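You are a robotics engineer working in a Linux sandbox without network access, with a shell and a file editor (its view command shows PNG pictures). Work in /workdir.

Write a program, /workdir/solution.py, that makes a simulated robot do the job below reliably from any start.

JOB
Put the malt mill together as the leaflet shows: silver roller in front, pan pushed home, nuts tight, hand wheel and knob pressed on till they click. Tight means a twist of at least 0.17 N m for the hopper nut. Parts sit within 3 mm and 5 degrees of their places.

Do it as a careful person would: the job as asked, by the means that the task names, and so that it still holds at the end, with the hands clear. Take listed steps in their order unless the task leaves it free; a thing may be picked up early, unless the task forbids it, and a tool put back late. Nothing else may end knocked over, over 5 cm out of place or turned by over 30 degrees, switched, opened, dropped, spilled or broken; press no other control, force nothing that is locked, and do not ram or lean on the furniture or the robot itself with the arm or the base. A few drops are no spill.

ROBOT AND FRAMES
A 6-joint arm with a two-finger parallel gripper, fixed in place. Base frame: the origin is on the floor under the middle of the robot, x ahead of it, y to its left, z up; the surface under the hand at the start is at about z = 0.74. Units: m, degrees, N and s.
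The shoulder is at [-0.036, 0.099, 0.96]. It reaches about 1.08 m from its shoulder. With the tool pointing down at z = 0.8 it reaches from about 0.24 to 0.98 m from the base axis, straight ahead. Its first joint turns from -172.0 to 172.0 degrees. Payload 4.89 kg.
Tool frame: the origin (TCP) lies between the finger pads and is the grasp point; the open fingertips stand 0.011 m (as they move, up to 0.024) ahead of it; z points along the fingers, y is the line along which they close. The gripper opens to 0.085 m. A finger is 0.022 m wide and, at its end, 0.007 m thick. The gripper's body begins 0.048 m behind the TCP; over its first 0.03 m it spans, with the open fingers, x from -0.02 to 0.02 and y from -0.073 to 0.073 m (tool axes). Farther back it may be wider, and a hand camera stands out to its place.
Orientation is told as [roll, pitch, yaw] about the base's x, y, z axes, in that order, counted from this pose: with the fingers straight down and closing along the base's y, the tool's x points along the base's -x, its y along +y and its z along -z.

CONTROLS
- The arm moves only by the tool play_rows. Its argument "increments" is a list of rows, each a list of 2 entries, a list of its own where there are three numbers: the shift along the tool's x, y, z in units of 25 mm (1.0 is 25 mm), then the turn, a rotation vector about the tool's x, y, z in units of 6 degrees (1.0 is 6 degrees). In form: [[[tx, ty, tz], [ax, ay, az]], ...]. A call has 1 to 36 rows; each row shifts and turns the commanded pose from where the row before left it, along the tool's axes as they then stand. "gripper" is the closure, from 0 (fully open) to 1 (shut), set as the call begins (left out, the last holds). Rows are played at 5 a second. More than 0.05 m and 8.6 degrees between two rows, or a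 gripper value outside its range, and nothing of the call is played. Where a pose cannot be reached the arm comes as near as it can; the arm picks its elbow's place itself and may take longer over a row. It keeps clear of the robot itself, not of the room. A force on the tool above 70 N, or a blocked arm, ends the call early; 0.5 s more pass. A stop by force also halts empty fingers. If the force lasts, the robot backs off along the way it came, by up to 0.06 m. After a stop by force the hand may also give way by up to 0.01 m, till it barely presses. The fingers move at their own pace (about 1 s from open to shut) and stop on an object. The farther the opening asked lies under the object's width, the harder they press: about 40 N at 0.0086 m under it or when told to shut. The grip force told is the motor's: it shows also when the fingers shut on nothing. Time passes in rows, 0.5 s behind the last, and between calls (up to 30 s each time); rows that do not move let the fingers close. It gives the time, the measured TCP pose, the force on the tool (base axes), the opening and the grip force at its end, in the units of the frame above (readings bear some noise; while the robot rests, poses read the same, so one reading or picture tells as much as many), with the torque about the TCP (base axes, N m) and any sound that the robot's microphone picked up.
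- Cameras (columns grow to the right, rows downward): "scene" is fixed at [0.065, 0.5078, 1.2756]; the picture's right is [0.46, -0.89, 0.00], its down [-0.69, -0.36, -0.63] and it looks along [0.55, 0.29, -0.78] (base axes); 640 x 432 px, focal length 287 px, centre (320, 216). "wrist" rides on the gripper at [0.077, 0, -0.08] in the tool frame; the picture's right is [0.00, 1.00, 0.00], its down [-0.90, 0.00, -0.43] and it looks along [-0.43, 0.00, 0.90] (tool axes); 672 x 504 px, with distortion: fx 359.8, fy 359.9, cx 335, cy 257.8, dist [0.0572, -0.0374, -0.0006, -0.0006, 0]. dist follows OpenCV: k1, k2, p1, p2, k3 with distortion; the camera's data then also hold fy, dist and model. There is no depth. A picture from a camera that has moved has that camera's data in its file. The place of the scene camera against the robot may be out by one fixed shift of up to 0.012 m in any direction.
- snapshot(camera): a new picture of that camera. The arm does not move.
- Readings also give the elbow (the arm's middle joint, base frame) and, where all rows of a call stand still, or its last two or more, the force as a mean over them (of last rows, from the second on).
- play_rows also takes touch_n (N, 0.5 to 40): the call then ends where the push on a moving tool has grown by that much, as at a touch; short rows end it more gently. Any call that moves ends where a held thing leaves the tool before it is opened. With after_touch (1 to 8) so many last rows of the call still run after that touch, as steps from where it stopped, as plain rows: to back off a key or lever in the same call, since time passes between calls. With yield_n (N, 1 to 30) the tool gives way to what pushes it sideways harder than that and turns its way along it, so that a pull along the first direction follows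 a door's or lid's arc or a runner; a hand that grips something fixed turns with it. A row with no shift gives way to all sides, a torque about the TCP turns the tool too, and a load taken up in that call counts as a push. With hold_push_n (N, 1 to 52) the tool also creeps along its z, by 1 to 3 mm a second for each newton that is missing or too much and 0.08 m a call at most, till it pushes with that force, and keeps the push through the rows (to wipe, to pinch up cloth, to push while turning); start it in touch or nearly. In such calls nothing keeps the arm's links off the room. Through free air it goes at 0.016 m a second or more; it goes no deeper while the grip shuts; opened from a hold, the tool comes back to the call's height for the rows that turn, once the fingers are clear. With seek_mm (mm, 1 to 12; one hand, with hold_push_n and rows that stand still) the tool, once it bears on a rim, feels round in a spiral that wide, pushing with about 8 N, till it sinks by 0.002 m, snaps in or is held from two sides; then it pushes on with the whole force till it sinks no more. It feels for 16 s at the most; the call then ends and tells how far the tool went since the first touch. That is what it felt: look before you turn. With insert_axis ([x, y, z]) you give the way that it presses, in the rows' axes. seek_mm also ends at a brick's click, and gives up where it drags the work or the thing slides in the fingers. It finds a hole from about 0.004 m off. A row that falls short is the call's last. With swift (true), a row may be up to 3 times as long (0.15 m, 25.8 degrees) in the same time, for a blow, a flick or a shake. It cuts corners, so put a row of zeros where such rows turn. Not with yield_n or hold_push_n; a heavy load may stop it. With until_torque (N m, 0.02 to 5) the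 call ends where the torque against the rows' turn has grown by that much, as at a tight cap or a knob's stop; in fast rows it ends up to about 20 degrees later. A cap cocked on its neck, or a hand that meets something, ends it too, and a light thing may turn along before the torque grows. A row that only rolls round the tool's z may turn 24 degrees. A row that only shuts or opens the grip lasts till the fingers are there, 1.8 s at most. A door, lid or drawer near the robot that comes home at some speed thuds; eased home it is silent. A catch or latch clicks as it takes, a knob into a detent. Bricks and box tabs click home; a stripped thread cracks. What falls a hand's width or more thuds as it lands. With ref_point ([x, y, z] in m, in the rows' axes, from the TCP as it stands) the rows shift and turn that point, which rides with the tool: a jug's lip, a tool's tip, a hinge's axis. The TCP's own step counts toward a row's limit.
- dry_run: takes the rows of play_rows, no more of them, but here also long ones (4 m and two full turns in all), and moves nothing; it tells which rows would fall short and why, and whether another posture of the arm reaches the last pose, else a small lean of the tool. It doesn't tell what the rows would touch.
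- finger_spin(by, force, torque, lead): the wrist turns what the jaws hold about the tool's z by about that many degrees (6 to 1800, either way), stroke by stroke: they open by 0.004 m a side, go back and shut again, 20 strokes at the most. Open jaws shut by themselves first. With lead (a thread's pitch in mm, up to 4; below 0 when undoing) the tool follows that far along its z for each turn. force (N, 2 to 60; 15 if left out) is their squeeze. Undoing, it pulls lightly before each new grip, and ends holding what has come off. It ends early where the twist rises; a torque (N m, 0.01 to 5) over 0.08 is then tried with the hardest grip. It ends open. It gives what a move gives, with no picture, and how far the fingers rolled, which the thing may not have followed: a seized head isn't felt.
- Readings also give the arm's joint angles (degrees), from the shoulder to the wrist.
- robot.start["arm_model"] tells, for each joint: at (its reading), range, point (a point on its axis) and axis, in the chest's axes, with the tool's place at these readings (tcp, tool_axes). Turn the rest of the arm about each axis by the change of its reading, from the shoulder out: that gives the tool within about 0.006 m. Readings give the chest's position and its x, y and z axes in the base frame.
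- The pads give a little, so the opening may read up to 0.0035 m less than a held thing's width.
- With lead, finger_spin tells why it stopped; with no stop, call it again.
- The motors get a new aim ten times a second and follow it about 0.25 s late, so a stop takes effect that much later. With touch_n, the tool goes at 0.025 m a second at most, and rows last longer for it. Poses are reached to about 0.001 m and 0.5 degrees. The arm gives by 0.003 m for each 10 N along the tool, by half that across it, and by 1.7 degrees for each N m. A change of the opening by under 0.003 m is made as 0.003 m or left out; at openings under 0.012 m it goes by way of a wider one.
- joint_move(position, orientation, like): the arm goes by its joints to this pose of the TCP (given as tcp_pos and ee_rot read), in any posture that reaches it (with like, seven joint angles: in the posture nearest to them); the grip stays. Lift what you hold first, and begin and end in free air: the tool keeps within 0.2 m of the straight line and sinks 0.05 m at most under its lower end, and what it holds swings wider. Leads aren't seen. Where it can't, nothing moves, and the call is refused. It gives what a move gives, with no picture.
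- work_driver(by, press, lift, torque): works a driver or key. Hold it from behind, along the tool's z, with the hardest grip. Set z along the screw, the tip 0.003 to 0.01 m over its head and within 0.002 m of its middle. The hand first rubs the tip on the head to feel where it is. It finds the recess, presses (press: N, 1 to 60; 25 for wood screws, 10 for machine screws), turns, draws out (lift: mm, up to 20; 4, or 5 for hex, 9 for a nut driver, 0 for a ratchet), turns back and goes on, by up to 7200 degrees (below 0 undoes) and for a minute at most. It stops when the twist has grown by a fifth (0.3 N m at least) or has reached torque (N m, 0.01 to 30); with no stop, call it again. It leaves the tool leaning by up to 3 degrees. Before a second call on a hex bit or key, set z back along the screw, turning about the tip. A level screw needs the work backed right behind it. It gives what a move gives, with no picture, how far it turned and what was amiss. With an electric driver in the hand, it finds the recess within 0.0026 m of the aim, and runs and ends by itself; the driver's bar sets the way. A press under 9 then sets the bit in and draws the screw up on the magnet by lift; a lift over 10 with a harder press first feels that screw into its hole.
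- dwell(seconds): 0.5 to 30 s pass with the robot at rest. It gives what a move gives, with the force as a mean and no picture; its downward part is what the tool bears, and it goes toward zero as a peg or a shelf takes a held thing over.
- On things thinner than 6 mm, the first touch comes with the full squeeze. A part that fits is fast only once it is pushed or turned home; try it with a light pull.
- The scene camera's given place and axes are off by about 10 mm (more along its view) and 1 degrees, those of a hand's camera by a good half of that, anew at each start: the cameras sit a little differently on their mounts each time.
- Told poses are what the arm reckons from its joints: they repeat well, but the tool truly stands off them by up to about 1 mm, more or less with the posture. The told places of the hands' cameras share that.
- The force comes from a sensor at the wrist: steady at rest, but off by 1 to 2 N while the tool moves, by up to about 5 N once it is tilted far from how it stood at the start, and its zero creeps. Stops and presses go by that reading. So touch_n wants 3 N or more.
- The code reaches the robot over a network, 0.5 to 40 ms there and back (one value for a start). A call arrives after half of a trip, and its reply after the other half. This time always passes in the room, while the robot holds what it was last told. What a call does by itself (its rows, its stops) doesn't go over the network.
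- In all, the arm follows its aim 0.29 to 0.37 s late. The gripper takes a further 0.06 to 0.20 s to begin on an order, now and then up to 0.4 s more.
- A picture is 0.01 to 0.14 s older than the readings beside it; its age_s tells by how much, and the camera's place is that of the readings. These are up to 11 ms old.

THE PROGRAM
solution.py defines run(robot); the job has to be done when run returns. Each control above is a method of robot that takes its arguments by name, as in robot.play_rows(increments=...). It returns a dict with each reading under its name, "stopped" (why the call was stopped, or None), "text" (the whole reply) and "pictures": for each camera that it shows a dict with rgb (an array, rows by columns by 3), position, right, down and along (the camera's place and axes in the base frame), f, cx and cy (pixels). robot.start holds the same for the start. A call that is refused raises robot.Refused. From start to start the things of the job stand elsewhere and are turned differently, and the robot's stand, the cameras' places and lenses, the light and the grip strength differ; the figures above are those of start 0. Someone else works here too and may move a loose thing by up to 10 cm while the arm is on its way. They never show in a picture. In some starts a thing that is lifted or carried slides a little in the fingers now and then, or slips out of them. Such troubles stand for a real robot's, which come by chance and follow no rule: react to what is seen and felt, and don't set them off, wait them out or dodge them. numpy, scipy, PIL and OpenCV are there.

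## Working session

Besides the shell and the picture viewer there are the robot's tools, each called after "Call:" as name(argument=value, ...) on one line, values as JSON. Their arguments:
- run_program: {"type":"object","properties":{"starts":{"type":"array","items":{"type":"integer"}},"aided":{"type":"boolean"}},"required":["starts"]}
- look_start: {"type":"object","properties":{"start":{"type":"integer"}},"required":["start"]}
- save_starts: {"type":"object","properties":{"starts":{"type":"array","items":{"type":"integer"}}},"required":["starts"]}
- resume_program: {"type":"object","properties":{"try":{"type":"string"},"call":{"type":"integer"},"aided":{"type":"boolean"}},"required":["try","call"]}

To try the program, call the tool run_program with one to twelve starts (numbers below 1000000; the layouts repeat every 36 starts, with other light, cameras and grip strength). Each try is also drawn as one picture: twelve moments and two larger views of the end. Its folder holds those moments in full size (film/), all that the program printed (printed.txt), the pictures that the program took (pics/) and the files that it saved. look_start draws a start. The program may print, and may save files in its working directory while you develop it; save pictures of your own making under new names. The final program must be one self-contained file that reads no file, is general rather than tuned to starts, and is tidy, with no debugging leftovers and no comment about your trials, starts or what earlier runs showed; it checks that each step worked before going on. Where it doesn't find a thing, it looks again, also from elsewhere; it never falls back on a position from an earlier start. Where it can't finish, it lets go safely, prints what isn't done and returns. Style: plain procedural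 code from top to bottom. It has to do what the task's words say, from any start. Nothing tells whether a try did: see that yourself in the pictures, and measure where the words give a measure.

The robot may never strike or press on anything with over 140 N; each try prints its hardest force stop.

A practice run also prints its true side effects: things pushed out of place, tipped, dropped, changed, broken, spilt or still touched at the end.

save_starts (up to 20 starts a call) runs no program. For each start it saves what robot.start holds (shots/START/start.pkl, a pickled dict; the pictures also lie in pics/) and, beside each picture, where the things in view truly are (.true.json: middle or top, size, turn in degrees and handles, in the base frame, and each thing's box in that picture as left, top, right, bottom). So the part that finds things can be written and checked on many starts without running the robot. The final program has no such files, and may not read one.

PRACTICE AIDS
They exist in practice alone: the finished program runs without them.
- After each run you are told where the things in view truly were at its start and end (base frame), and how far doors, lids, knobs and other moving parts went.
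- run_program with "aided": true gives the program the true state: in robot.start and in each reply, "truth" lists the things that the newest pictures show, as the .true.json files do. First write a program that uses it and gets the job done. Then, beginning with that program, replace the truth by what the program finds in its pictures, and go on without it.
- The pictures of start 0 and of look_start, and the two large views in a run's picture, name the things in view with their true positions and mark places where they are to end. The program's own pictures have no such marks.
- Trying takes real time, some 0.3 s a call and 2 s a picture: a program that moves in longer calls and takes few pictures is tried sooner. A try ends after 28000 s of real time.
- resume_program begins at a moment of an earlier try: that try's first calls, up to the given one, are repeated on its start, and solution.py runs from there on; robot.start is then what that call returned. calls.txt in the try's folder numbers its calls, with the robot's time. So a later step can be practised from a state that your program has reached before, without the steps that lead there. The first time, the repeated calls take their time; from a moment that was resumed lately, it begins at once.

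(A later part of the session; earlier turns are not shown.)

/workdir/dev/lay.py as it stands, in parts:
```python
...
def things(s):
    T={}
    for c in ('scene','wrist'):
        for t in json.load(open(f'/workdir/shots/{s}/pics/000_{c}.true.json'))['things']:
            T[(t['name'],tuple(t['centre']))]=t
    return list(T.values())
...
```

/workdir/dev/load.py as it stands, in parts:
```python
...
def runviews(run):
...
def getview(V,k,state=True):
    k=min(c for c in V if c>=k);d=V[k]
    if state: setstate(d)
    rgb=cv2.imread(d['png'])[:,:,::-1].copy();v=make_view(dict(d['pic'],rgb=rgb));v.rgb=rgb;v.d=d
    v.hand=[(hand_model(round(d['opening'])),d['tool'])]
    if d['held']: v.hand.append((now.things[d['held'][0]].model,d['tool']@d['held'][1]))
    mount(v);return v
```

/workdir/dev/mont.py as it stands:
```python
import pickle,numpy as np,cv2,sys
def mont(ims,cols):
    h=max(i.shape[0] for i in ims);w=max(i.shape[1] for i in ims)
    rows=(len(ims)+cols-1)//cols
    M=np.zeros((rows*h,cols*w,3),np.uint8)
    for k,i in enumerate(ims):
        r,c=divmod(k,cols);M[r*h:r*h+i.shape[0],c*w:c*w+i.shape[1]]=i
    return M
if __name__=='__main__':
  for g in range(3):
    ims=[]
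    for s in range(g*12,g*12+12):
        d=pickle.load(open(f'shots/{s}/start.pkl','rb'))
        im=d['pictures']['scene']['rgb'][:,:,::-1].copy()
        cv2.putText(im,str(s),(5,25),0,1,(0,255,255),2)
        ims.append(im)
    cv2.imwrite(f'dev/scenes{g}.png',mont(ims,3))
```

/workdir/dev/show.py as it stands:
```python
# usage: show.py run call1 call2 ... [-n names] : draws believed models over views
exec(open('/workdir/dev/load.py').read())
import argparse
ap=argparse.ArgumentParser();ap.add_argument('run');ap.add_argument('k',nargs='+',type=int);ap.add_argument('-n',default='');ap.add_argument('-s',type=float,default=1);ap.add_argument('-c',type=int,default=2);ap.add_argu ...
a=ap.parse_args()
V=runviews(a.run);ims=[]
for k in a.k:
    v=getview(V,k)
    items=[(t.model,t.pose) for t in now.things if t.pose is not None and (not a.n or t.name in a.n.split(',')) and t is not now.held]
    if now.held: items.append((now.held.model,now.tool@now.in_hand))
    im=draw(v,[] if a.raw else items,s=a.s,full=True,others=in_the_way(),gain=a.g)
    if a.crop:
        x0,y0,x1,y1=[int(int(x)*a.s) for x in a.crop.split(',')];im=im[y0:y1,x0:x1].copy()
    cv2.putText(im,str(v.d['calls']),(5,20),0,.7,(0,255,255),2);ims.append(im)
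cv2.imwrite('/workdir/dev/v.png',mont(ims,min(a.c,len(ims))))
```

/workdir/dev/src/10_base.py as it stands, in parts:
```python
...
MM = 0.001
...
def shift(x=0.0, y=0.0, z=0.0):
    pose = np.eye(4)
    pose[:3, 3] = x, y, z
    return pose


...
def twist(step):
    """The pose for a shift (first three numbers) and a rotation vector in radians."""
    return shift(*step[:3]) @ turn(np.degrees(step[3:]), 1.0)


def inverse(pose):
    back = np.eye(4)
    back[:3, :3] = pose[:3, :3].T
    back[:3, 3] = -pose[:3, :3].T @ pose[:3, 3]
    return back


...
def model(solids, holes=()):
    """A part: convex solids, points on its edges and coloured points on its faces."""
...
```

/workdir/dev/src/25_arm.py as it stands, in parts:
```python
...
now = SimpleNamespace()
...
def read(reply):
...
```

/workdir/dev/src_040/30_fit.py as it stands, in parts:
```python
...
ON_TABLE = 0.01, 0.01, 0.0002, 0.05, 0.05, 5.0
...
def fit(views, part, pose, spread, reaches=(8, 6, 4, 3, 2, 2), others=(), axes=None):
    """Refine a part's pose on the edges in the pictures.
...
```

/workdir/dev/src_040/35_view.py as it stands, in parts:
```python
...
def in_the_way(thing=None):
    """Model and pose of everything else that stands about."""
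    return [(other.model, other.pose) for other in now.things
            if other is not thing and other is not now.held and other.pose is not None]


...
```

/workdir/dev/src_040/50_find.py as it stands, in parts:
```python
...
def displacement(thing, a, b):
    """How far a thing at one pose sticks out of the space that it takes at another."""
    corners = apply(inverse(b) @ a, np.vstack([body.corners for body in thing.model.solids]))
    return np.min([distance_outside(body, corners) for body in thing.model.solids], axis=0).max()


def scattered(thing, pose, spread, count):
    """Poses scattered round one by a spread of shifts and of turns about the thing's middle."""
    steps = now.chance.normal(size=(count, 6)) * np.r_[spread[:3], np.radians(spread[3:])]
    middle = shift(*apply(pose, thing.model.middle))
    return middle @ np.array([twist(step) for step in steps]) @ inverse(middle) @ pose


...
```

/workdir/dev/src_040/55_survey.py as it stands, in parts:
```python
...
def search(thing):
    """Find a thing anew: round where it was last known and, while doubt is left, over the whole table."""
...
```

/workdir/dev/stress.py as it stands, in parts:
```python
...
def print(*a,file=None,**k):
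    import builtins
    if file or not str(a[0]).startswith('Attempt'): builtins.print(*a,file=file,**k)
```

```bash
cd /workdir; awk '/> mount_part black roller/{f=1} /> mount_part silver/{f=0} f' runs/041_start815554/log.txt | grep -v "look$\|odd\|poses\|stray" | cut -c1-150 | head -90
```

```text
 171.1 > mount_part black roller #72 cpu 36
 171.1 plan black roller 0.19
 171.1 > take #72 cpu 37
 181.4    fit black roller [-1.2, 0.3, -0.1, 0.0, -0.0, -1.1] 0.55
 188.6 #79 10 {'touch_n': 8.0} F [-0.6, 0.2, 0.6] w 50.0  
 188.6    fit black roller [-0.1, -0.1, -0.1, 0.0, -0.0, -0.0] 0.53
 192.1 #82 6 {'touch_n': 14.0} F [-0.7, -0.5, -4.6] w 31.6  
 192.1    tight [-0.1, -0.4, 0.1, -0.0, -0.0, 0.0] 0.49
 192.1    in hand [-0.1, -0.4, 0.1, -0.0, -0.0, 0.0] 0.49
 192.1 > line_up #83 cpu 38
 199.4    fit frame [-0.4, -0.2, 0.3, -0.0, 0.1, 0.2] 0.83
 199.4    tight [0.0, -0.2, 0.8, -0.0, -0.0, 0.0] 0.56
 199.4    in hand [0.0, -0.2, 0.8, -0.0, -0.0, 0.0] 0.56
 205.8 #89 36 {'touch_n': 12.0} F [-1.5, -0.7, -2.8] w 31.6 stopped in row 10: force on the tool chan 
 207.9 #90 36 {'touch_n': 12.0} F [-0.5, -1.0, -2.3] w 31.6 stopped in row 8: force on the tool chang 
 207.9 way [-0.4, 0.6, -38.5]
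 207.9 > seek #90 cpu 40
 225.2 #91 2 {'seek_mm': 3.0, 'hold_push_n': 10.0, 'insert_axis': [0.01, 0.0, 1.0]} F [-5.5, -2.2, 3.9] w 31.2  {'the tool went since the first touch'
 227.4 #92 36 {'touch_n': 12.0} F [-2.1, -0.6, -0.8] w 31.2 stopped in row 8: force on the tool chang 
 229.3 #93 36 {'touch_n': 12.0} F [0.0, -0.2, -2.2] w 31.2 stopped in row 7: force on the tool chang 
 229.3 way [0.6, -0.1, -37.8]
 230.6 #94 3 {'touch_n': 16.0} F [-0.2, 0.1, -4.8] w 31.2  
 230.6 > line_up #94 cpu 40
 233.9    fit frame [0.3, -0.4, 0.0, -0.1, 0.0, 0.0] 0.80
 233.9    tight [-0.1, -0.1, 0.2, 0.0, 0.0, -0.0] 0.50
 233.9    in hand [-0.1, -0.1, 0.2, 0.0, 0.0, -0.0] 0.50
 239.4 #99 36 {'touch_n': 12.0} F [0.3, -0.5, -1.7] w 31.2 stopped in row 11: force on the tool chan 
 241.5 #100 36 {'touch_n': 12.0} F [0.3, -0.2, -2.0] w 31.2 stopped in row 8: force on the tool chang 
 241.5 way [-0.1, -0.2, -37.7]
 241.5 > seek #100 cpu 41
 258.8 #101 2 {'seek_mm': 3.0, 'hold_push_n': 10.0, 'insert_axis': [0.01, -0.0, 1.0]} F [0.5, 0.6, 4.6] w 31.2  {'the tool went since the first touch'
 261.0 #102 36 {'touch_n': 12.0} F [0.2, -0.2, -0.4] w 31.2 stopped in row 8: force on the tool chang 
 263.0 #103 36 {'touch_n': 12.0} F [-1.0, -0.8, -1.5] w 31.2 stopped in row 7: force on the tool chang 
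 263.0 way [-0.7, 0.1, -39.1]
 264.1 #104 2 {'touch_n': 16.0} F [-0.8, -0.3, -3.9] w 31.2  
 264.1 > line_up #104 cpu 41
 267.4    fit frame [-0.2, 0.3, -0.1, -0.0, 0.0, -0.0] 0.82
 267.4    tight [0.1, -0.0, -0.3, -0.0, 0.0, 0.0] 0.43
 267.4    in hand [0.1, -0.3, 1.9, 0.0, 4.9, 0.4] 0.59
 275.0 #111 36 {'touch_n': 12.0} F [-0.2, 1.2, -0.6] w 31.2 stopped in row 11: force on the tool chan 
 276.9 #112 36 {'touch_n': 12.0} F [0.2, 0.7, -1.3] w 31.2 stopped in row 7: force on the tool chang 
 276.9 way [0.5, 0.4, -40.0]
 276.9 > seek #112 cpu 41
 294.2 #113 2 {'seek_mm': 3.0, 'hold_push_n': 10.0, 'insert_axis': [-0.09, -0.0, 1.0]} F [4.0, 1.2, 5.1] w 31.2  {'the tool went since the first touch
 296.4 #114 36 {'touch_n': 12.0} F [2.4, 0.8, -0.8] w 31.2 stopped in row 8: force on the tool chang 
 298.6 #115 36 {'touch_n': 12.0} F [2.0, 2.2, -1.1] w 31.2 stopped in row 8: force on the tool chang 
 298.6 way [2.8, 0.6, -39.7]
 299.7 #116 2 {'touch_n': 16.0} F [2.4, 1.6, -2.3] w 31.2  
 299.7 TROUBLE black roller [-2.0, 15.0, 138.0] the black roller does not go on to its seat
 299.7 > clear_hand #116 cpu 41
 299.7 > set_down #116 cpu 41
 311.9 #118 26 {'touch_n': 6.0} F [0.0, 0.2, -0.5] w 31.2 stopped in row 23: force on the tool chan 
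 313.3 #119 7 {'touch_n': 6.0} F [-0.1, 0.1, -0.2] w 31.2 stopped in row 4: force on the tool chang 
 313.3 > release #119 cpu 42
 316.1 > find_mill #121 cpu 42
 322.8    fit frame [0.4, 0.3, 0.0, -0.0, 0.0, -0.0] 0.92
 322.8 > search black roller #124 cpu 43
 333.0        black roller 0.54 0.68 [843.0, 430.0, 745.0] 129
 333.0    fit black roller [-0.0, 0.1, -0.2, -0.0, 0.0, 0.1] 0.61
 333.0    fit black roller [0.1, 0.2, -0.2, -0.0, 0.0, 0.0] 0.60
 333.0    fit black roller [0.1, -0.2, -0.2, -0.0, 0.0, 0.1] 0.66
 333.0 > examine black roller #130 cpu 71
 372.1    fit black roller [-0.0, 0.4, -0.4, -0.0, 0.0, -0.0] 0.76
 414.0        hand wheel 0.52 0.81 [745.0, 235.0, 739.0] 107
 414.0    fit hand wheel [0.1, 0.1, -0.2, 0.0, 0.0, 0.2] 0.88
 414.0        guard 0.57 0.88 [244.0, 623.0, 740.0] 167
 414.0    fit guard [-0.0, -0.0, 0.3, -0.0, 0.0, -0.0] 0.91
 414.0        lid 0.73 0.74 [165.0, 901.0, 738.0] 128
 414.0    fit lid [-0.4, 0.2, -0.1, -0.0, 0.0, 0.0] 0.72
 414.0        rest 0.71 0.70 [813.0, 402.0, 737.0] 129
 414.0    fit rest [0.1, 0.6, -0.3, 0.0, -0.0, -0.0] 0.61
 414.0        hopper 0.44 0.80 [472.0, 709.0, 739.0] 89
 414.0    fit hopper [0.0, 0.2, -0.1, -0.0, 0.0, 0.1] 0.77
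 414.0        silver roller 0.59 0.63 [778.0, 375.0, 745.0] -48
 414.0    fit silver roller [0.0, 0.1, 0.1, 0.0, -0.0, 0.1] 0.65
 414.0        keeper 0.58 0.90 [644.0, 306.0, 739.0] 164
 414.0    fit keeper [0.1, -0.0, -0.3, 0.0, 0.0, 0.0] 0.89
 414.0        keeper 0.48 0.86 [476.0, 346.0, 738.0] 40
 414.0    fit keeper [-0.1, -0.0, -0.1, 0.0, -0.0, -0.1] 0.84
 414.0        knob 0.64 0.87 [307.0, 804.0, 739.0] 3
 414.0    fit knob [0.0, -0.0, -0.0, 0.0, -0.0, 0.0] 0.86
 414.0        nut 0.66 0.84 [417.0, 474.0, 740.0] 0
 414.0    fit nut [0.1, 0.0, 0.1, 0.0, -0.0, -0.0] 0.83
 414.0        nut 0.63 0.83 [449.0, 414.0, 740.0] 0
 414.0    fit nut [0.0, 0.1, 0.0, 0.0, -0.0, -0.0] 0.84
 414.0        black roller 0.60 0.70 [844.0, 430.0, 743.0] 130
 414.0    fit black roller [0.1, 0.3, -0.1, 0.0, 0.0, -0.5] 0.65
 414.0    fit black roller [0.2, 0.0, -0.2, 0.0, 0.0, -0.3] 0.66
 414.0 > examine black roller #154 cpu 122
 455.7    fit black roller [-0.0, -0.2, -0.4, -0.0, -0.0, -0.1] 0.76
```

```bash
cd /workdir && for s in 939104 770250; do echo == $s; awk '/> mount_part hand wheel/{f=1} f' runs/041_start$s/log.txt | grep -v "look$\|odd\|poses\|stray\|       hand" | cut -c1-130 | head -48; done
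```

```text
== 939104
1031.4 > mount_part hand wheel #494 cpu 111
1031.4 plan hand wheel 2.1
1031.4 > take #494 cpu 111
1038.2    fit hand wheel [0.4, -0.5, -0.1, 0.0, 0.0, -0.0] 0.92
1044.0 #499 10 {'touch_n': 8.0} F [0.8, 0.4, 0.1] w 40.0  
1044.0    fit hand wheel [-0.6, -0.2, 0.4, 0.0, -0.0, 0.1] 0.93
1047.5 #502 6 {'touch_n': 14.0} F [1.2, -0.1, -0.4] w 22.1  
1047.5    tight [-0.4, 0.0, 0.4, 0.0, 0.0, -0.0] 0.87
1047.5    in hand [-0.4, 0.0, 0.4, 0.0, 0.0, -0.0] 0.87
1047.5 > line_up #503 cpu 112
1055.1    fit frame [-0.2, -0.1, 0.5, -0.0, -0.0, 0.2] 0.78
1055.1    tight [0.3, 0.1, -0.3, 0.0, -0.0, -0.0] 0.24
1055.1    in hand [11.7, -0.1, -1.2, -0.0, 0.0, -0.0] 0.34
1060.0    fit frame [0.0, 0.3, 0.1, 0.0, -0.0, -0.2] 0.75
1060.0    tight [-0.0, 0.1, 0.0, -0.0, 0.0, -0.0] 0.34
1060.0    in hand [-0.0, 0.1, 0.0, -0.0, 0.0, -0.0] 0.34
1065.6 #513 25 {'touch_n': 10.0} F [-0.6, 1.1, -1.1] w 22.1 stopped in row 12: force on the tool chan 
1067.7 #514 18 {'touch_n': 10.0} F [0.6, 1.3, 0.0] w 22.1 stopped in row 8: force on the tool chang 
1067.7 way [-14.1, -0.2, -0.5]
1067.7 > seek #514 cpu 113
1075.8 #515 2 {'seek_mm': 3.0, 'hold_push_n': 10.0, 'insert_axis': [0.71, -0.01, 0.71]} F [0.3, 1.4, -0.7] w 22.1 stopped in row 2
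1077.7 #516 13 {'touch_n': 10.0} F [0.2, 1.4, -1.4] w 22.1 stopped in row 7: force on the tool chang 
1079.6 #517 13 {'touch_n': 10.0} F [0.6, 0.7, -1.5] w 22.1 stopped in row 7: force on the tool chang 
1079.6 way [-9.3, 0.3, 5.4]
1081.7 #518 7 {'touch_n': 16.0} F [-1.7, 2.2, -1.0] w 22.1  
1081.7 > line_up #518 cpu 113
1085.9    fit frame [-0.1, -0.1, 0.1, 0.0, 0.0, 0.1] 0.71
1085.9    tight [-1.8, -0.1, 0.1, 0.0, -0.0, -0.0] 0.19
1085.9    in hand [-1.8, -0.1, 0.1, 0.0, -0.0, -0.0] 0.19
1085.9 TROUBLE hand wheel [144.0, -16.0, 108.0] the hand wheel is not in the fingers as it was taken
1085.9 > clear_hand #520 cpu 114
1085.9 > set_down #520 cpu 114
1098.4 #522 26 {'touch_n': 6.0} F [0.8, -0.3, 1.1] w 21.6 stopped in row 23: force on the tool chan 
1099.7 #523 7 {'touch_n': 6.0} F [1.2, -0.4, 1.5] w 21.6 stopped in row 4: force on the tool chang 
1099.7 > release #523 cpu 114
1102.5 > find_mill #525 cpu 114
1111.0    fit frame [0.3, 0.2, -0.2, 0.0, -0.0, 0.0] 0.91
1111.0 > search hand wheel #528 cpu 115
1122.4    fit hand wheel [0.0, -0.0, -0.1, 0.0, -0.0, -0.0] 0.89
1122.4    fit hand wheel [-0.0, -0.0, -0.1, 0.0, -0.0, -0.0] 0.88
1122.4    fit hand wheel [-0.0, -0.1, -0.1, 0.0, -0.0, 0.0] 0.89
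1122.4 > examine hand wheel #534 cpu 131
1150.7    fit hand wheel [-0.0, -0.0, -0.2, 0.0, 0.0, -0.0] 0.89
1150.7 FOUND hand wheel [346.0, -158.0, 20.0] tilt 0
1150.7 > mount_part hand wheel #540 cpu 137
1150.7 plan hand wheel 2.54
1150.7 > take #540 cpu 137
1161.6 TROUBLE hand wheel [286.0, -144.0, 85.0] the hand wheel is not where it was
== 770250
 955.8 > mount_part hand wheel #462 cpu 60
 955.8 plan hand wheel None
 955.8 > plan_shift hand wheel #462 cpu 60
 955.8 SHIFT hand wheel w 22 to tilt 0
 955.8 > take #462 cpu 61
 967.5    fit hand wheel [-0.2, -0.0, 0.1, 0.0, -0.0, -0.8] 0.88
 975.6 #470 11 {'touch_n': 8.0} F [-0.1, 0.4, 1.2] w 29.5  
 975.6 TROUBLE hand wheel [385.0, -31.0, 40.0] the hand wheel is not between the fingers
 975.6 > clear_hand #471 cpu 63
 979.2 #472 7 {'touch_n': 12.0} F [-0.2, 1.1, 0.6] w 29.5  
 979.2 > find_mill #472 cpu 63
 992.2    fit frame [-1.4, 0.5, -0.1, 0.1, -0.0, -0.1] 0.93
 992.2 > search hand wheel #476 cpu 63
1005.4    fit hand wheel [-0.0, -0.0, 0.0, -0.0, 0.0, 0.1] 0.88
1005.4    fit hand wheel [0.0, 0.1, 0.0, -0.0, 0.0, 0.3] 0.89
1005.4    fit hand wheel [0.0, 0.1, 0.0, -0.0, 0.0, 0.3] 0.88
1005.4 > examine hand wheel #482 cpu 81
1032.4    fit hand wheel [0.0, 0.0, -0.1, -0.0, 0.0, 0.1] 0.88
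1032.4 FOUND hand wheel [386.0, -41.0, 20.0] tilt 0
1032.4 > mount_part hand wheel #488 cpu 86
1032.4 plan hand wheel None
1032.4 > plan_shift hand wheel #488 cpu 86
1032.4 SHIFT hand wheel w 22 to tilt 0
1032.4 > take #488 cpu 87
1042.9    fit hand wheel [0.0, 0.1, 0.1, 0.0, 0.0, 0.2] 0.83
1042.9    fit hand wheel [-3.0, 2.4, 0.0, -0.0, 0.0, -1.6] 0.70
1042.9    fit hand wheel [-2.8, -3.7, 0.1, -0.0, 0.0, 3.6] 0.83
1042.9    fit hand wheel [-0.6, 2.3, 0.1, 0.0, 0.0, -13.1] 0.83
1042.9    fit hand wheel [-2.0, -1.3, 0.1, -0.0, 0.0, -2.5] 0.83
1042.9    fit hand wheel [0.1, -4.7, 0.1, 0.0, 0.0, 3.5] 0.84
1042.9    fit hand wheel [2.7, -4.4, 0.0, -0.0, 0.0, 4.0] 0.82
1047.8 #492 10 {'touch_n': 8.0} F [-0.2, 0.7, 0.9] w 30.1 stopped in row 10: force on the tool chan 
1049.3 #493 4 {'touch_n': 8.0} F [0.2, 0.8, 1.4] w 30.1  
1049.3 TROUBLE hand wheel [383.0, -32.0, 40.0] the hand wheel is not between the fingers
1049.3 > clear_hand #494 cpu 88
1052.9 #495 7 {'touch_n': 12.0} F [0.2, 1.0, 1.2] w 30.1  
1052.9 > find_mill #495 cpu 88
1060.9    fit frame [-0.1, -0.1, -0.2, 0.1, -0.0, 0.0] 0.94
1060.9 > search hand wheel #498 cpu 89
1074.1    fit hand wheel [0.1, -0.1, -0.2, -0.0, 0.0, 0.1] 0.91
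1074.1    fit hand wheel [0.1, 0.0, -0.2, -0.0, 0.0, 0.4] 0.91
1074.1    fit hand wheel [0.1, 0.0, -0.2, -0.0, 0.0, 0.4] 0.91
1074.1 > examine hand wheel #504 cpu 106
1101.2    fit hand wheel [0.0, 0.0, 0.1, -0.0, 0.0, 0.1] 0.87
1101.2 FOUND hand wheel [384.0, -43.0, 20.0] tilt 0
1101.2 > mount_part hand wheel #510 cpu 112
1101.2 plan hand wheel None
1101.2 > plan_shift hand wheel #510 cpu 112
```

```bash
cd /workdir && python3 dev/show.py 041_start815554 75 80 83 85 -n 'black roller' -c 2 -s 1.2 && cp dev/v.png dev/v1.png; python3 dev/show.py 041_start939104 503 505 510 520 -n 'hand wheel' -c 2 -s 1.1 && cp dev/v.png dev/v2.png;  python3 dev/show.py 041_start770250 465 471 490 494 -n 'hand wheel' -c 2 -s 1.1
```

```text
(no output)
```

View /workdir/dev/v1.png

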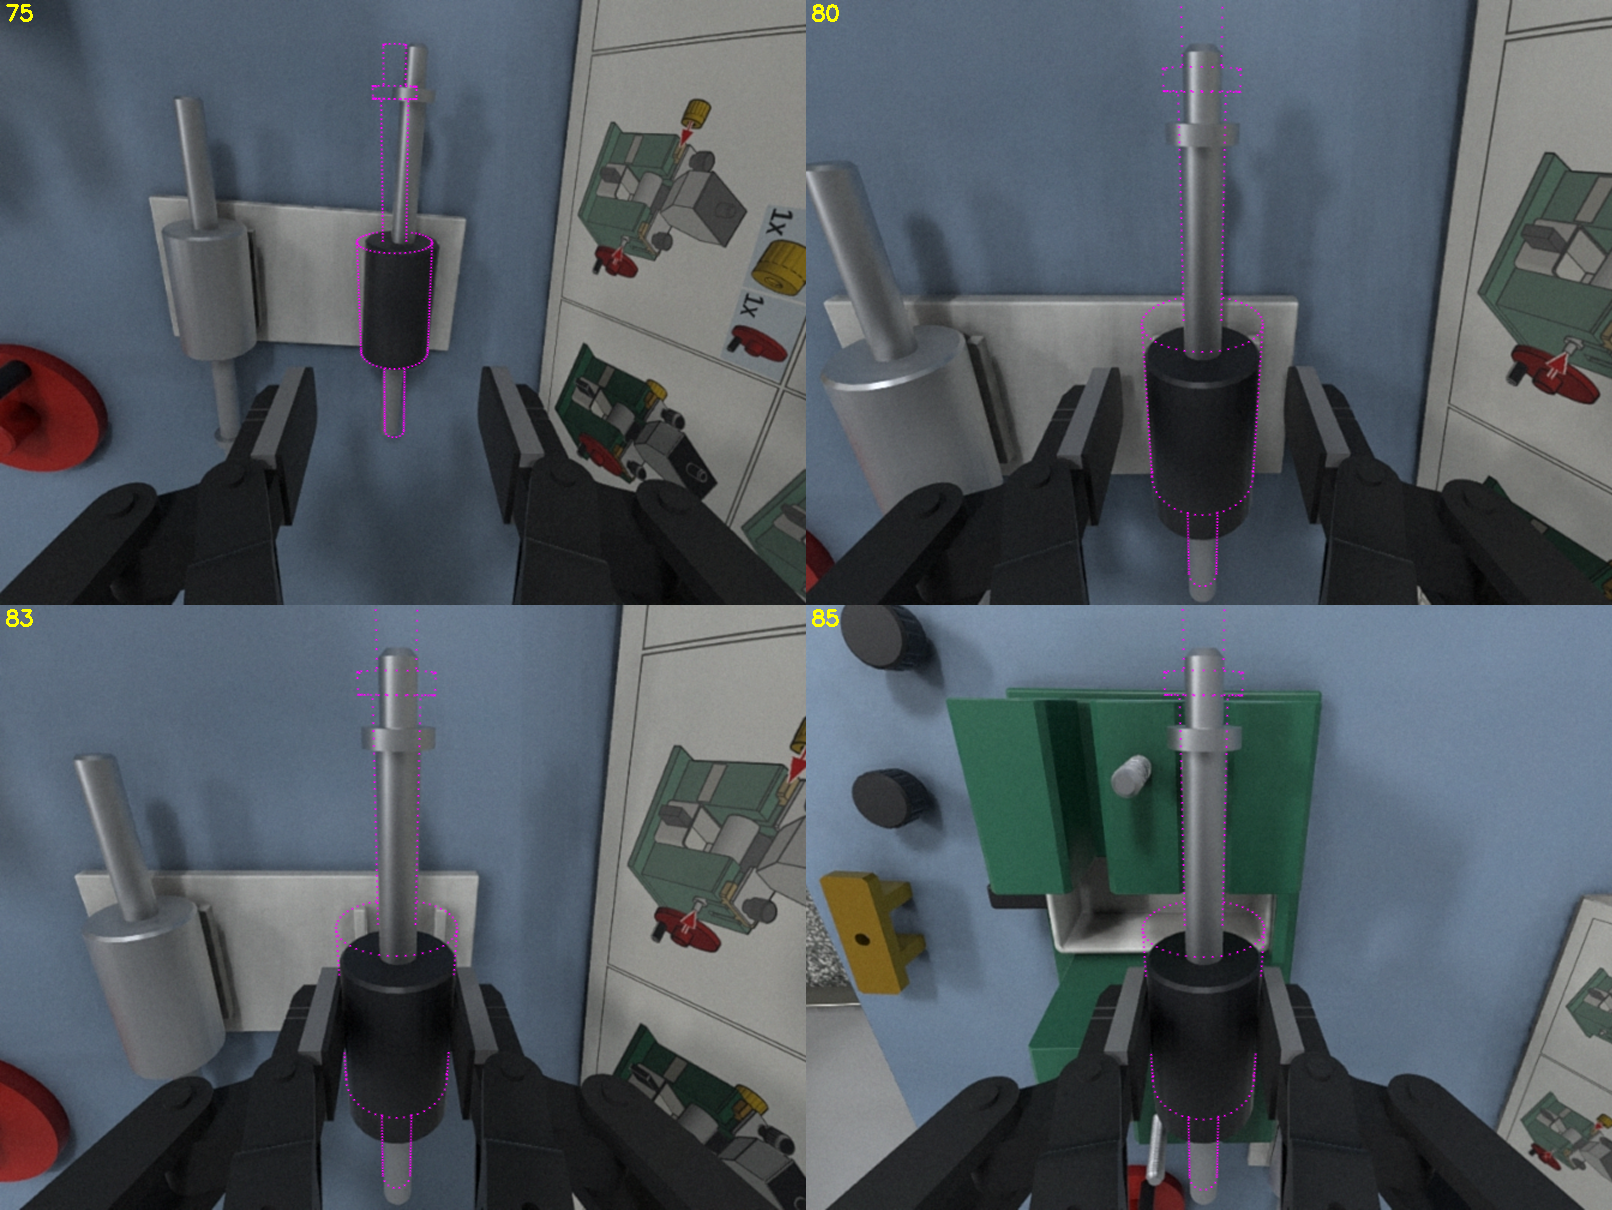

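View /workdir/dev/v2.png

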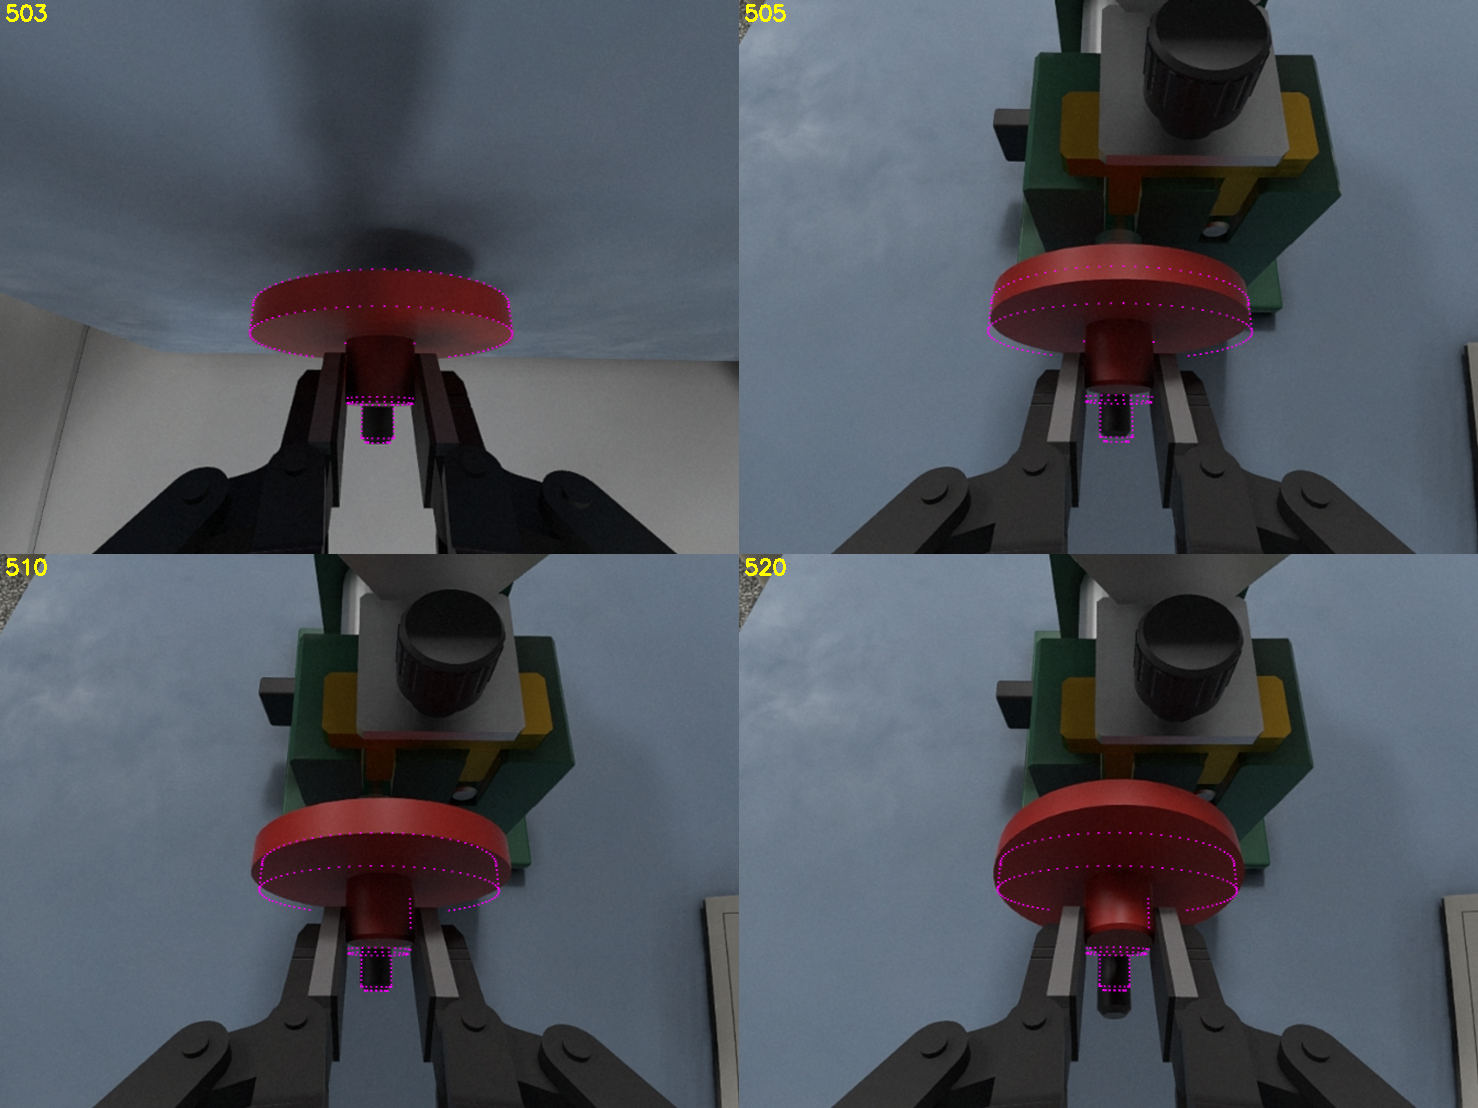

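View /workdir/dev/v.png

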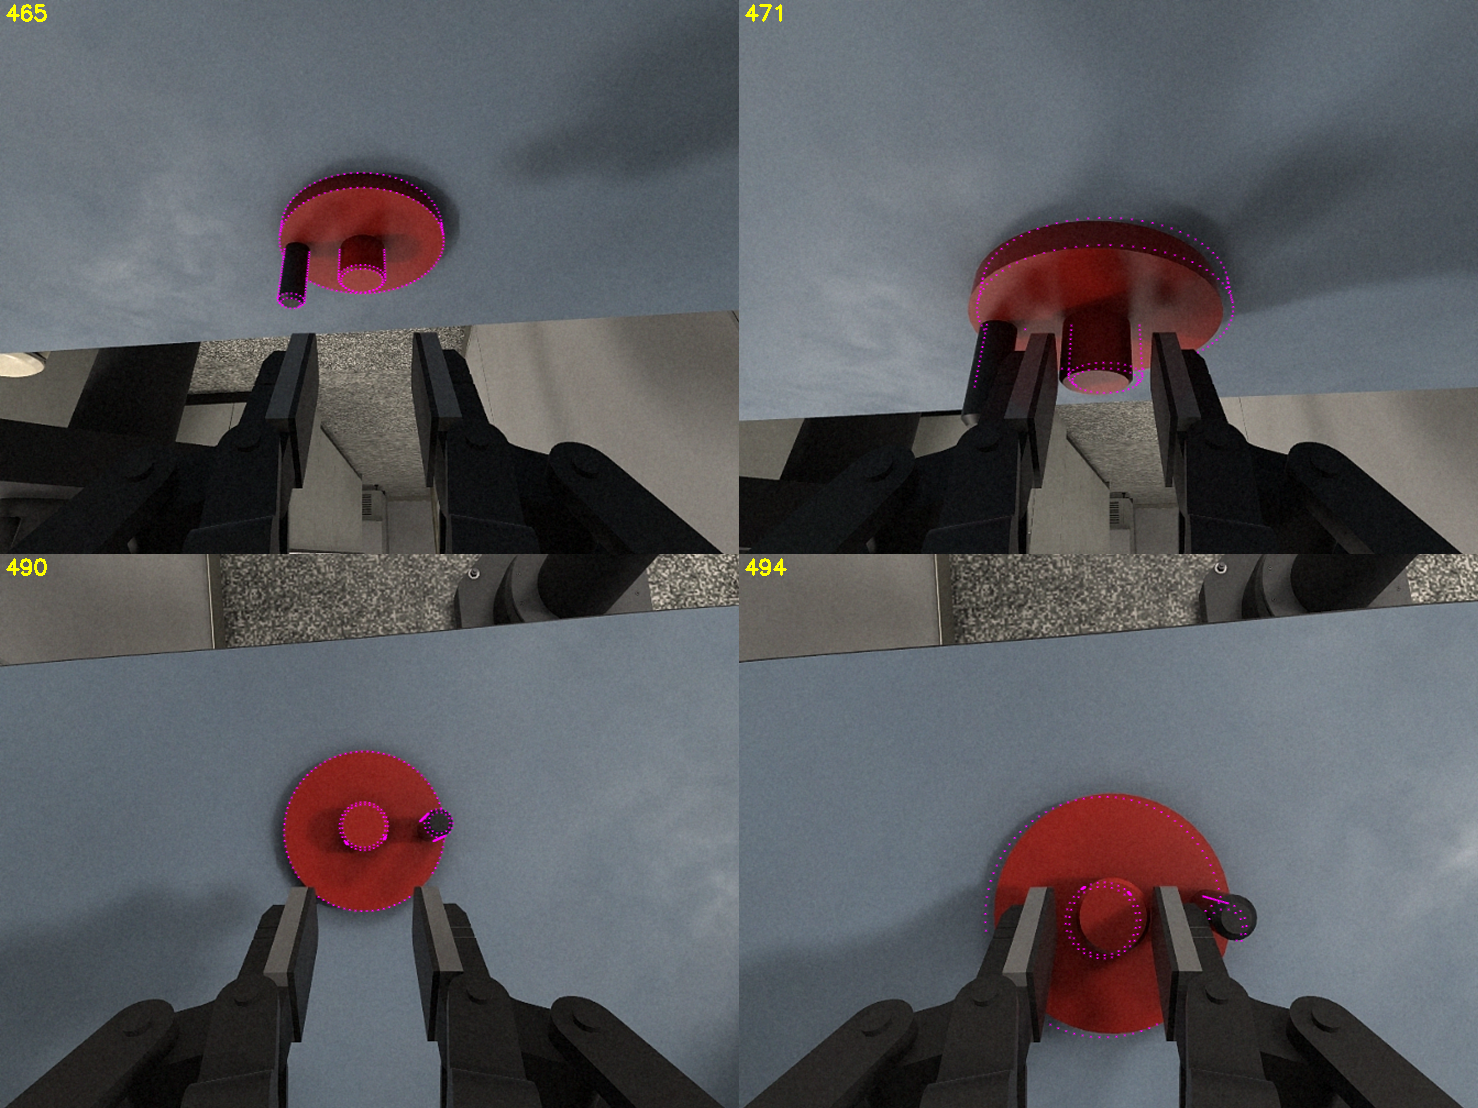

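```bash
cd /workdir && cat > dev/shares.py <<'E'
import glob,re,collections,numpy as np,sys
H=collections.defaultdict(list);T=collections.defaultdict(list)
for f in sorted(sum((glob.glob('/workdir/runs/%s_*/log.txt'%r) for r in sys.argv[1:]),[])):
    part=None;last=None
    for l in open(f):
        m=re.search(r'> (mount_part|face_frame) ([a-z ]+) #',l)
        if m: part=m.group(2)
        m=re.search(r'in hand \[.*\] ([\d.]+)',l)
        if m: H[part].append((float(m.group(1)),f.split('/')[-2][:16],l[:7].strip()))
for k,v in H.items():
    v.sort();a=np.array([x[0] for x in v]);print(k,len(a),np.percentile(a,[2,5,10,50]).round(2),' '.join('%.2f:%s@%s'%(s,r.replace('start',''),t) for s,r,t in v[:5]))
E
python3 dev/shares.py 035 038 039 040 041; grep -n "black roller" runs/041_start815554/log.txt | head -8 | cut -c1-120; du -sh runs; df -h . | tail -1
```

```text
frame 53 [0.51 0.68 0.72 0.82] 0.28:038_82@129.4 0.50:038_80@82.9 0.67:039_78@85.6 0.69:038_78@82.7 0.69:041_302402@97.7
pan 121 [0.6  0.65 0.69 0.78] 0.47:039_86@208.3 0.51:041_302402@154.4 0.59:041_735876@139.4 0.62:039_78@120.0 0.63:039_93@124.5
black roller 119 [0.57 0.75 0.79 0.9 ] 0.49:041_815554@192.1 0.50:041_815554@233.9 0.56:041_815554@199.4 0.59:041_815554@267.4 0.61:040_97@183.7
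silver roller 114 [0.71 0.75 0.78 0.84] 0.65:041_735876@256.3 0.68:040_124@239.3 0.70:040_121@224.7 0.74:038_76@227.7 0.74:040_98@262.9
keeper 239 [0.9  0.94 0.95 0.98] 0.86:040_98@388.6 0.87:038_77@335.1 0.89:038_77@407.4 0.90:035_61@405.4 0.90:038_71@292.7
hopper 134 [0.68 0.73 0.77 0.86] 0.64:041_35312@348.7 0.66:039_93@360.7 0.67:040_121@339.6 0.69:039_85@441.7 0.71:040_124@451.3
nut 230 [0.75 0.77 0.79 0.86] 0.69:038_76@703.4 0.69:040_124@485.6 0.70:039_86@900.7 0.72:041_302402@749.4 0.74:035_64@786.1
guard 125 [0.76 0.79 0.8  0.87] 0.71:039_94@1032.9 0.73:040_95@810.6 0.75:040_124@936.5 0.77:040_98@930.0 0.78:038_73@915.7
lid 127 [0.59 0.66 0.71 0.88] 0.52:041_873893@1054.7 0.55:040_121@961.6 0.59:035_63@962.1 0.59:041_735876@1021.8 0.62:041_876100@1007.9
knob 119 [0.78 0.79 0.8  0.87] 0.49:040_125@1288.1 0.76:038_73@1003.2 0.78:041_735876@1130.4 0.79:035_69@1006.7 0.79:039_94@1183.5
hand wheel 138 [0.58 0.71 0.77 0.88] 0.19:041_939104@1085.9 0.34:041_939104@1055.1 0.34:041_939104@1060.0 0.66:040_98@1166.4 0.69:038_73@1042.6
42:  63.6        black roller 0.54 0.57 [842.0, 426.0, 745.0] 132
43:  63.6       odd black roller [0.57, 0.15]
44:  63.6    fit black roller [0.0, 0.1, -0.1, -0.0, 0.0, 0.2] 0.62
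115: 171.1 > mount_part black roller #72 cpu 36
116: 171.1 plan black roller 0.19
119: 181.4    fit black roller [-1.2, 0.3, -0.1, 0.0, -0.0, -1.1] 0.55
120: 181.4       odd black roller [0.15, 0.19]
123: 188.6    fit black roller [-0.1, -0.1, -0.1, 0.0, -0.0, -0.0] 0.53
8.5G	runs
/dev/vda        252G   11G   72G  13% /
```

```bash
cd /workdir && cat > dev/fw.py <<'E'
# benchmark of fit_widely on the first look of takes. usage: fw.py variant...
exec(open('/workdir/dev/load.py').read())
import re,collections,os
def cases():
    for folder in sorted(glob.glob('/workdir/runs/04[01]_*'))[int(os.environ.get('K',0))::2]:
        V=runviews(folder.split('/')[-1]+'/');calls=sorted(V);part=None
        lines=open(folder+'/log.txt').read().split('\n')
        for l in lines:
            m=re.search(r'> take #(\d+)',l)
            if not m: continue
            c=[k for k in calls if k>int(m.group(1))][:3]
            if len(c)<3 or not V[c[2]]['held'] or V[c[1]]['held']: continue
            i=V[c[2]]['held'][0]
            v=getview(V,c[0]);t=now.things[i]
            yield folder.split('/')[-1],c[0],v,t,V[c[1]]['things'][i][0]
def v0(views,thing,pose,spread):
    best = fit(views, thing.model, pose, spread, others=in_the_way(thing))
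    for _ in range(16):
        if best[1] < 0.85:
            start = scattered(thing, best[0], spread, 1)[0]
            found = fit(views, thing.model, start, spread, others=in_the_way(thing))
            best = found if found[1] > best[1] + 0.05 else best
    return best
WIDE=(20,14,10,7,5,3,2)
def v1(views,thing,pose,spread):
    best = fit(views, thing.model, pose, spread, others=in_the_way(thing))
    for k in range(16):
        if best[1] < 0.85:
            start = scattered(thing, best[0], spread, 1)[0] if k else pose
            found = fit(views, thing.model, start, spread, WIDE, others=in_the_way(thing))
            best = found if found[1] > best[1] + 0.05 else best
    return best
def along(thing,pose,spread,axis,amount):
    m=pose@shift(*thing.model.middle)
    step=np.zeros(6);step[axis]=amount*(spread[axis] if axis<3 else np.radians(spread[axis]))
    return m@twist(step)@inverse(m)@pose
def v2(views,thing,pose,spread):
    best = fit(views, thing.model, pose, spread, others=in_the_way(thing))
    for k in range(16):
        if best[1] < 0.85:
            start = scattered(thing, best[0], np.array(spread)*now.chance.choice([0.1,0.7],6), 1)[0] if k else pose
            found = fit(views, thing.model, start, spread, WIDE, others=in_the_way(thing))
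            best = found if found[1] > best[1] + 0.05 else best
    return best
def v3(views,thing,pose,spread):
    best = fit(views, thing.model, pose, spread, others=in_the_way(thing))
    for k in range(16):
        if best[1] < 0.85:
            start = scattered(thing, best[0] if k%2 else pose, np.array(spread)*(0.6 if k else 0), 1)[0]
            found = fit(views, thing.model, start, spread, (32,22,15,10,7,5,3,2), others=in_the_way(thing))
            best = found if found[1] > best[1] + 0.05 else best
    return best
VAR=sys.argv[1:];R=collections.defaultdict(list);TM=collections.Counter();rng=np.random.default_rng(1)
for run,c,v,t,truth in cases():
    truth,share=fit([v],t.model,truth,ON_TABLE,(3,2,2),in_the_way(t))
    if share<0.62: print('low',run,c,t.name,'%.2f'%share);continue
    for rep in range(3 if 'roller' in t.name else 1):
        now.chance=rng;start=scattered(t,truth,(0.005,0.005,0,0,0,3),1)[0]
        for name in VAR:
            now.chance=np.random.default_rng(c+rep);t0=time.process_time()
            p,s=globals()[name]([v],t,start,ON_TABLE);TM[name]+=time.process_time()-t0
            e=max(displacement(t,p,truth),displacement(t,truth,p))
            R[name,t.name].append((e>1.5*MM,e>1.5*MM and s>0.4,s-share if e>1.5*MM else 0))
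for name in VAR:
    print(name,'cpu %.0f'%TM[name],' '.join('%s %d/%d/%d'%(k[1][:7],sum(x[1] for x in r),sum(x[0] for x in r),len(r)) for k,r in R.items() if k[0]==name))
E
(K=0 OMP_NUM_THREADS=1 python3 dev/fw.py v0 v1 v2 v3 > /tmp/fw0.txt 2>&1 & K=1 OMP_NUM_THREADS=1 python3 dev/fw.py v0 v1 v2 v3 > /tmp/fw1.txt 2>&1; wait); cat /tmp/fw0.txt /tmp/fw1.txt
```

```text
v0 cpu 101 frame 1/2/9 pan 3/3/13 black r 17/19/36 silver  15/20/36 keeper 5/5/26 hopper 2/2/14 nut 1/2/27 guard 9/9/14 lid 1/1/14 knob 0/1/16 hand wh 3/3/20
v1 cpu 91 frame 0/0/9 pan 1/1/13 black r 2/2/36 silver  3/3/36 keeper 0/0/26 hopper 0/0/14 nut 0/0/27 guard 1/1/14 lid 1/1/14 knob 0/0/16 hand wh 0/0/20
v2 cpu 90 frame 0/0/9 pan 1/1/13 black r 2/3/36 silver  2/3/36 keeper 0/0/26 hopper 0/0/14 nut 0/0/27 guard 0/0/14 lid 2/2/14 knob 0/0/16 hand wh 1/1/20
v3 cpu 105 frame 0/0/9 pan 1/1/13 black r 0/1/36 silver  0/0/36 keeper 0/0/26 hopper 0/0/14 nut 0/0/27 guard 0/0/14 lid 1/1/14 knob 0/0/16 hand wh 0/0/20
low 040_start120 103 silver roller 0.53
low 040_start124 69 black roller 0.48
low 040_start97 76 black roller 0.62
low 041_start735876 78 black roller 0.61
low 041_start815554 75 black roller 0.54
low 041_start815554 184 silver roller 0.48
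v0 cpu 101 frame 3/4/11 pan 4/4/12 black r 14/15/27 keeper 4/6/24 hopper 8/9/20 nut 1/4/24 guard 5/5/13 lid 2/2/13 knob 1/1/14 hand wh 2/2/17 silver  22/25/33
v1 cpu 94 frame 0/0/11 pan 1/1/12 black r 2/2/27 keeper 0/0/24 hopper 0/0/20 nut 0/0/24 guard 4/4/13 lid 0/0/13 knob 0/0/14 hand wh 0/0/17 silver  5/6/33
v2 cpu 93 frame 0/0/11 pan 1/1/12 black r 2/2/27 keeper 0/0/24 hopper 0/0/20 nut 0/0/24 guard 3/3/13 lid 0/0/13 knob 0/0/14 hand wh 0/0/17 silver  1/2/33
v3 cpu 106 frame 0/0/11 pan 1/1/12 black r 0/0/27 keeper 0/0/24 hopper 0/0/20 nut 0/0/24 guard 1/1/13 lid 0/0/13 knob 0/0/14 hand wh 0/0/17 silver  0/0/33
```

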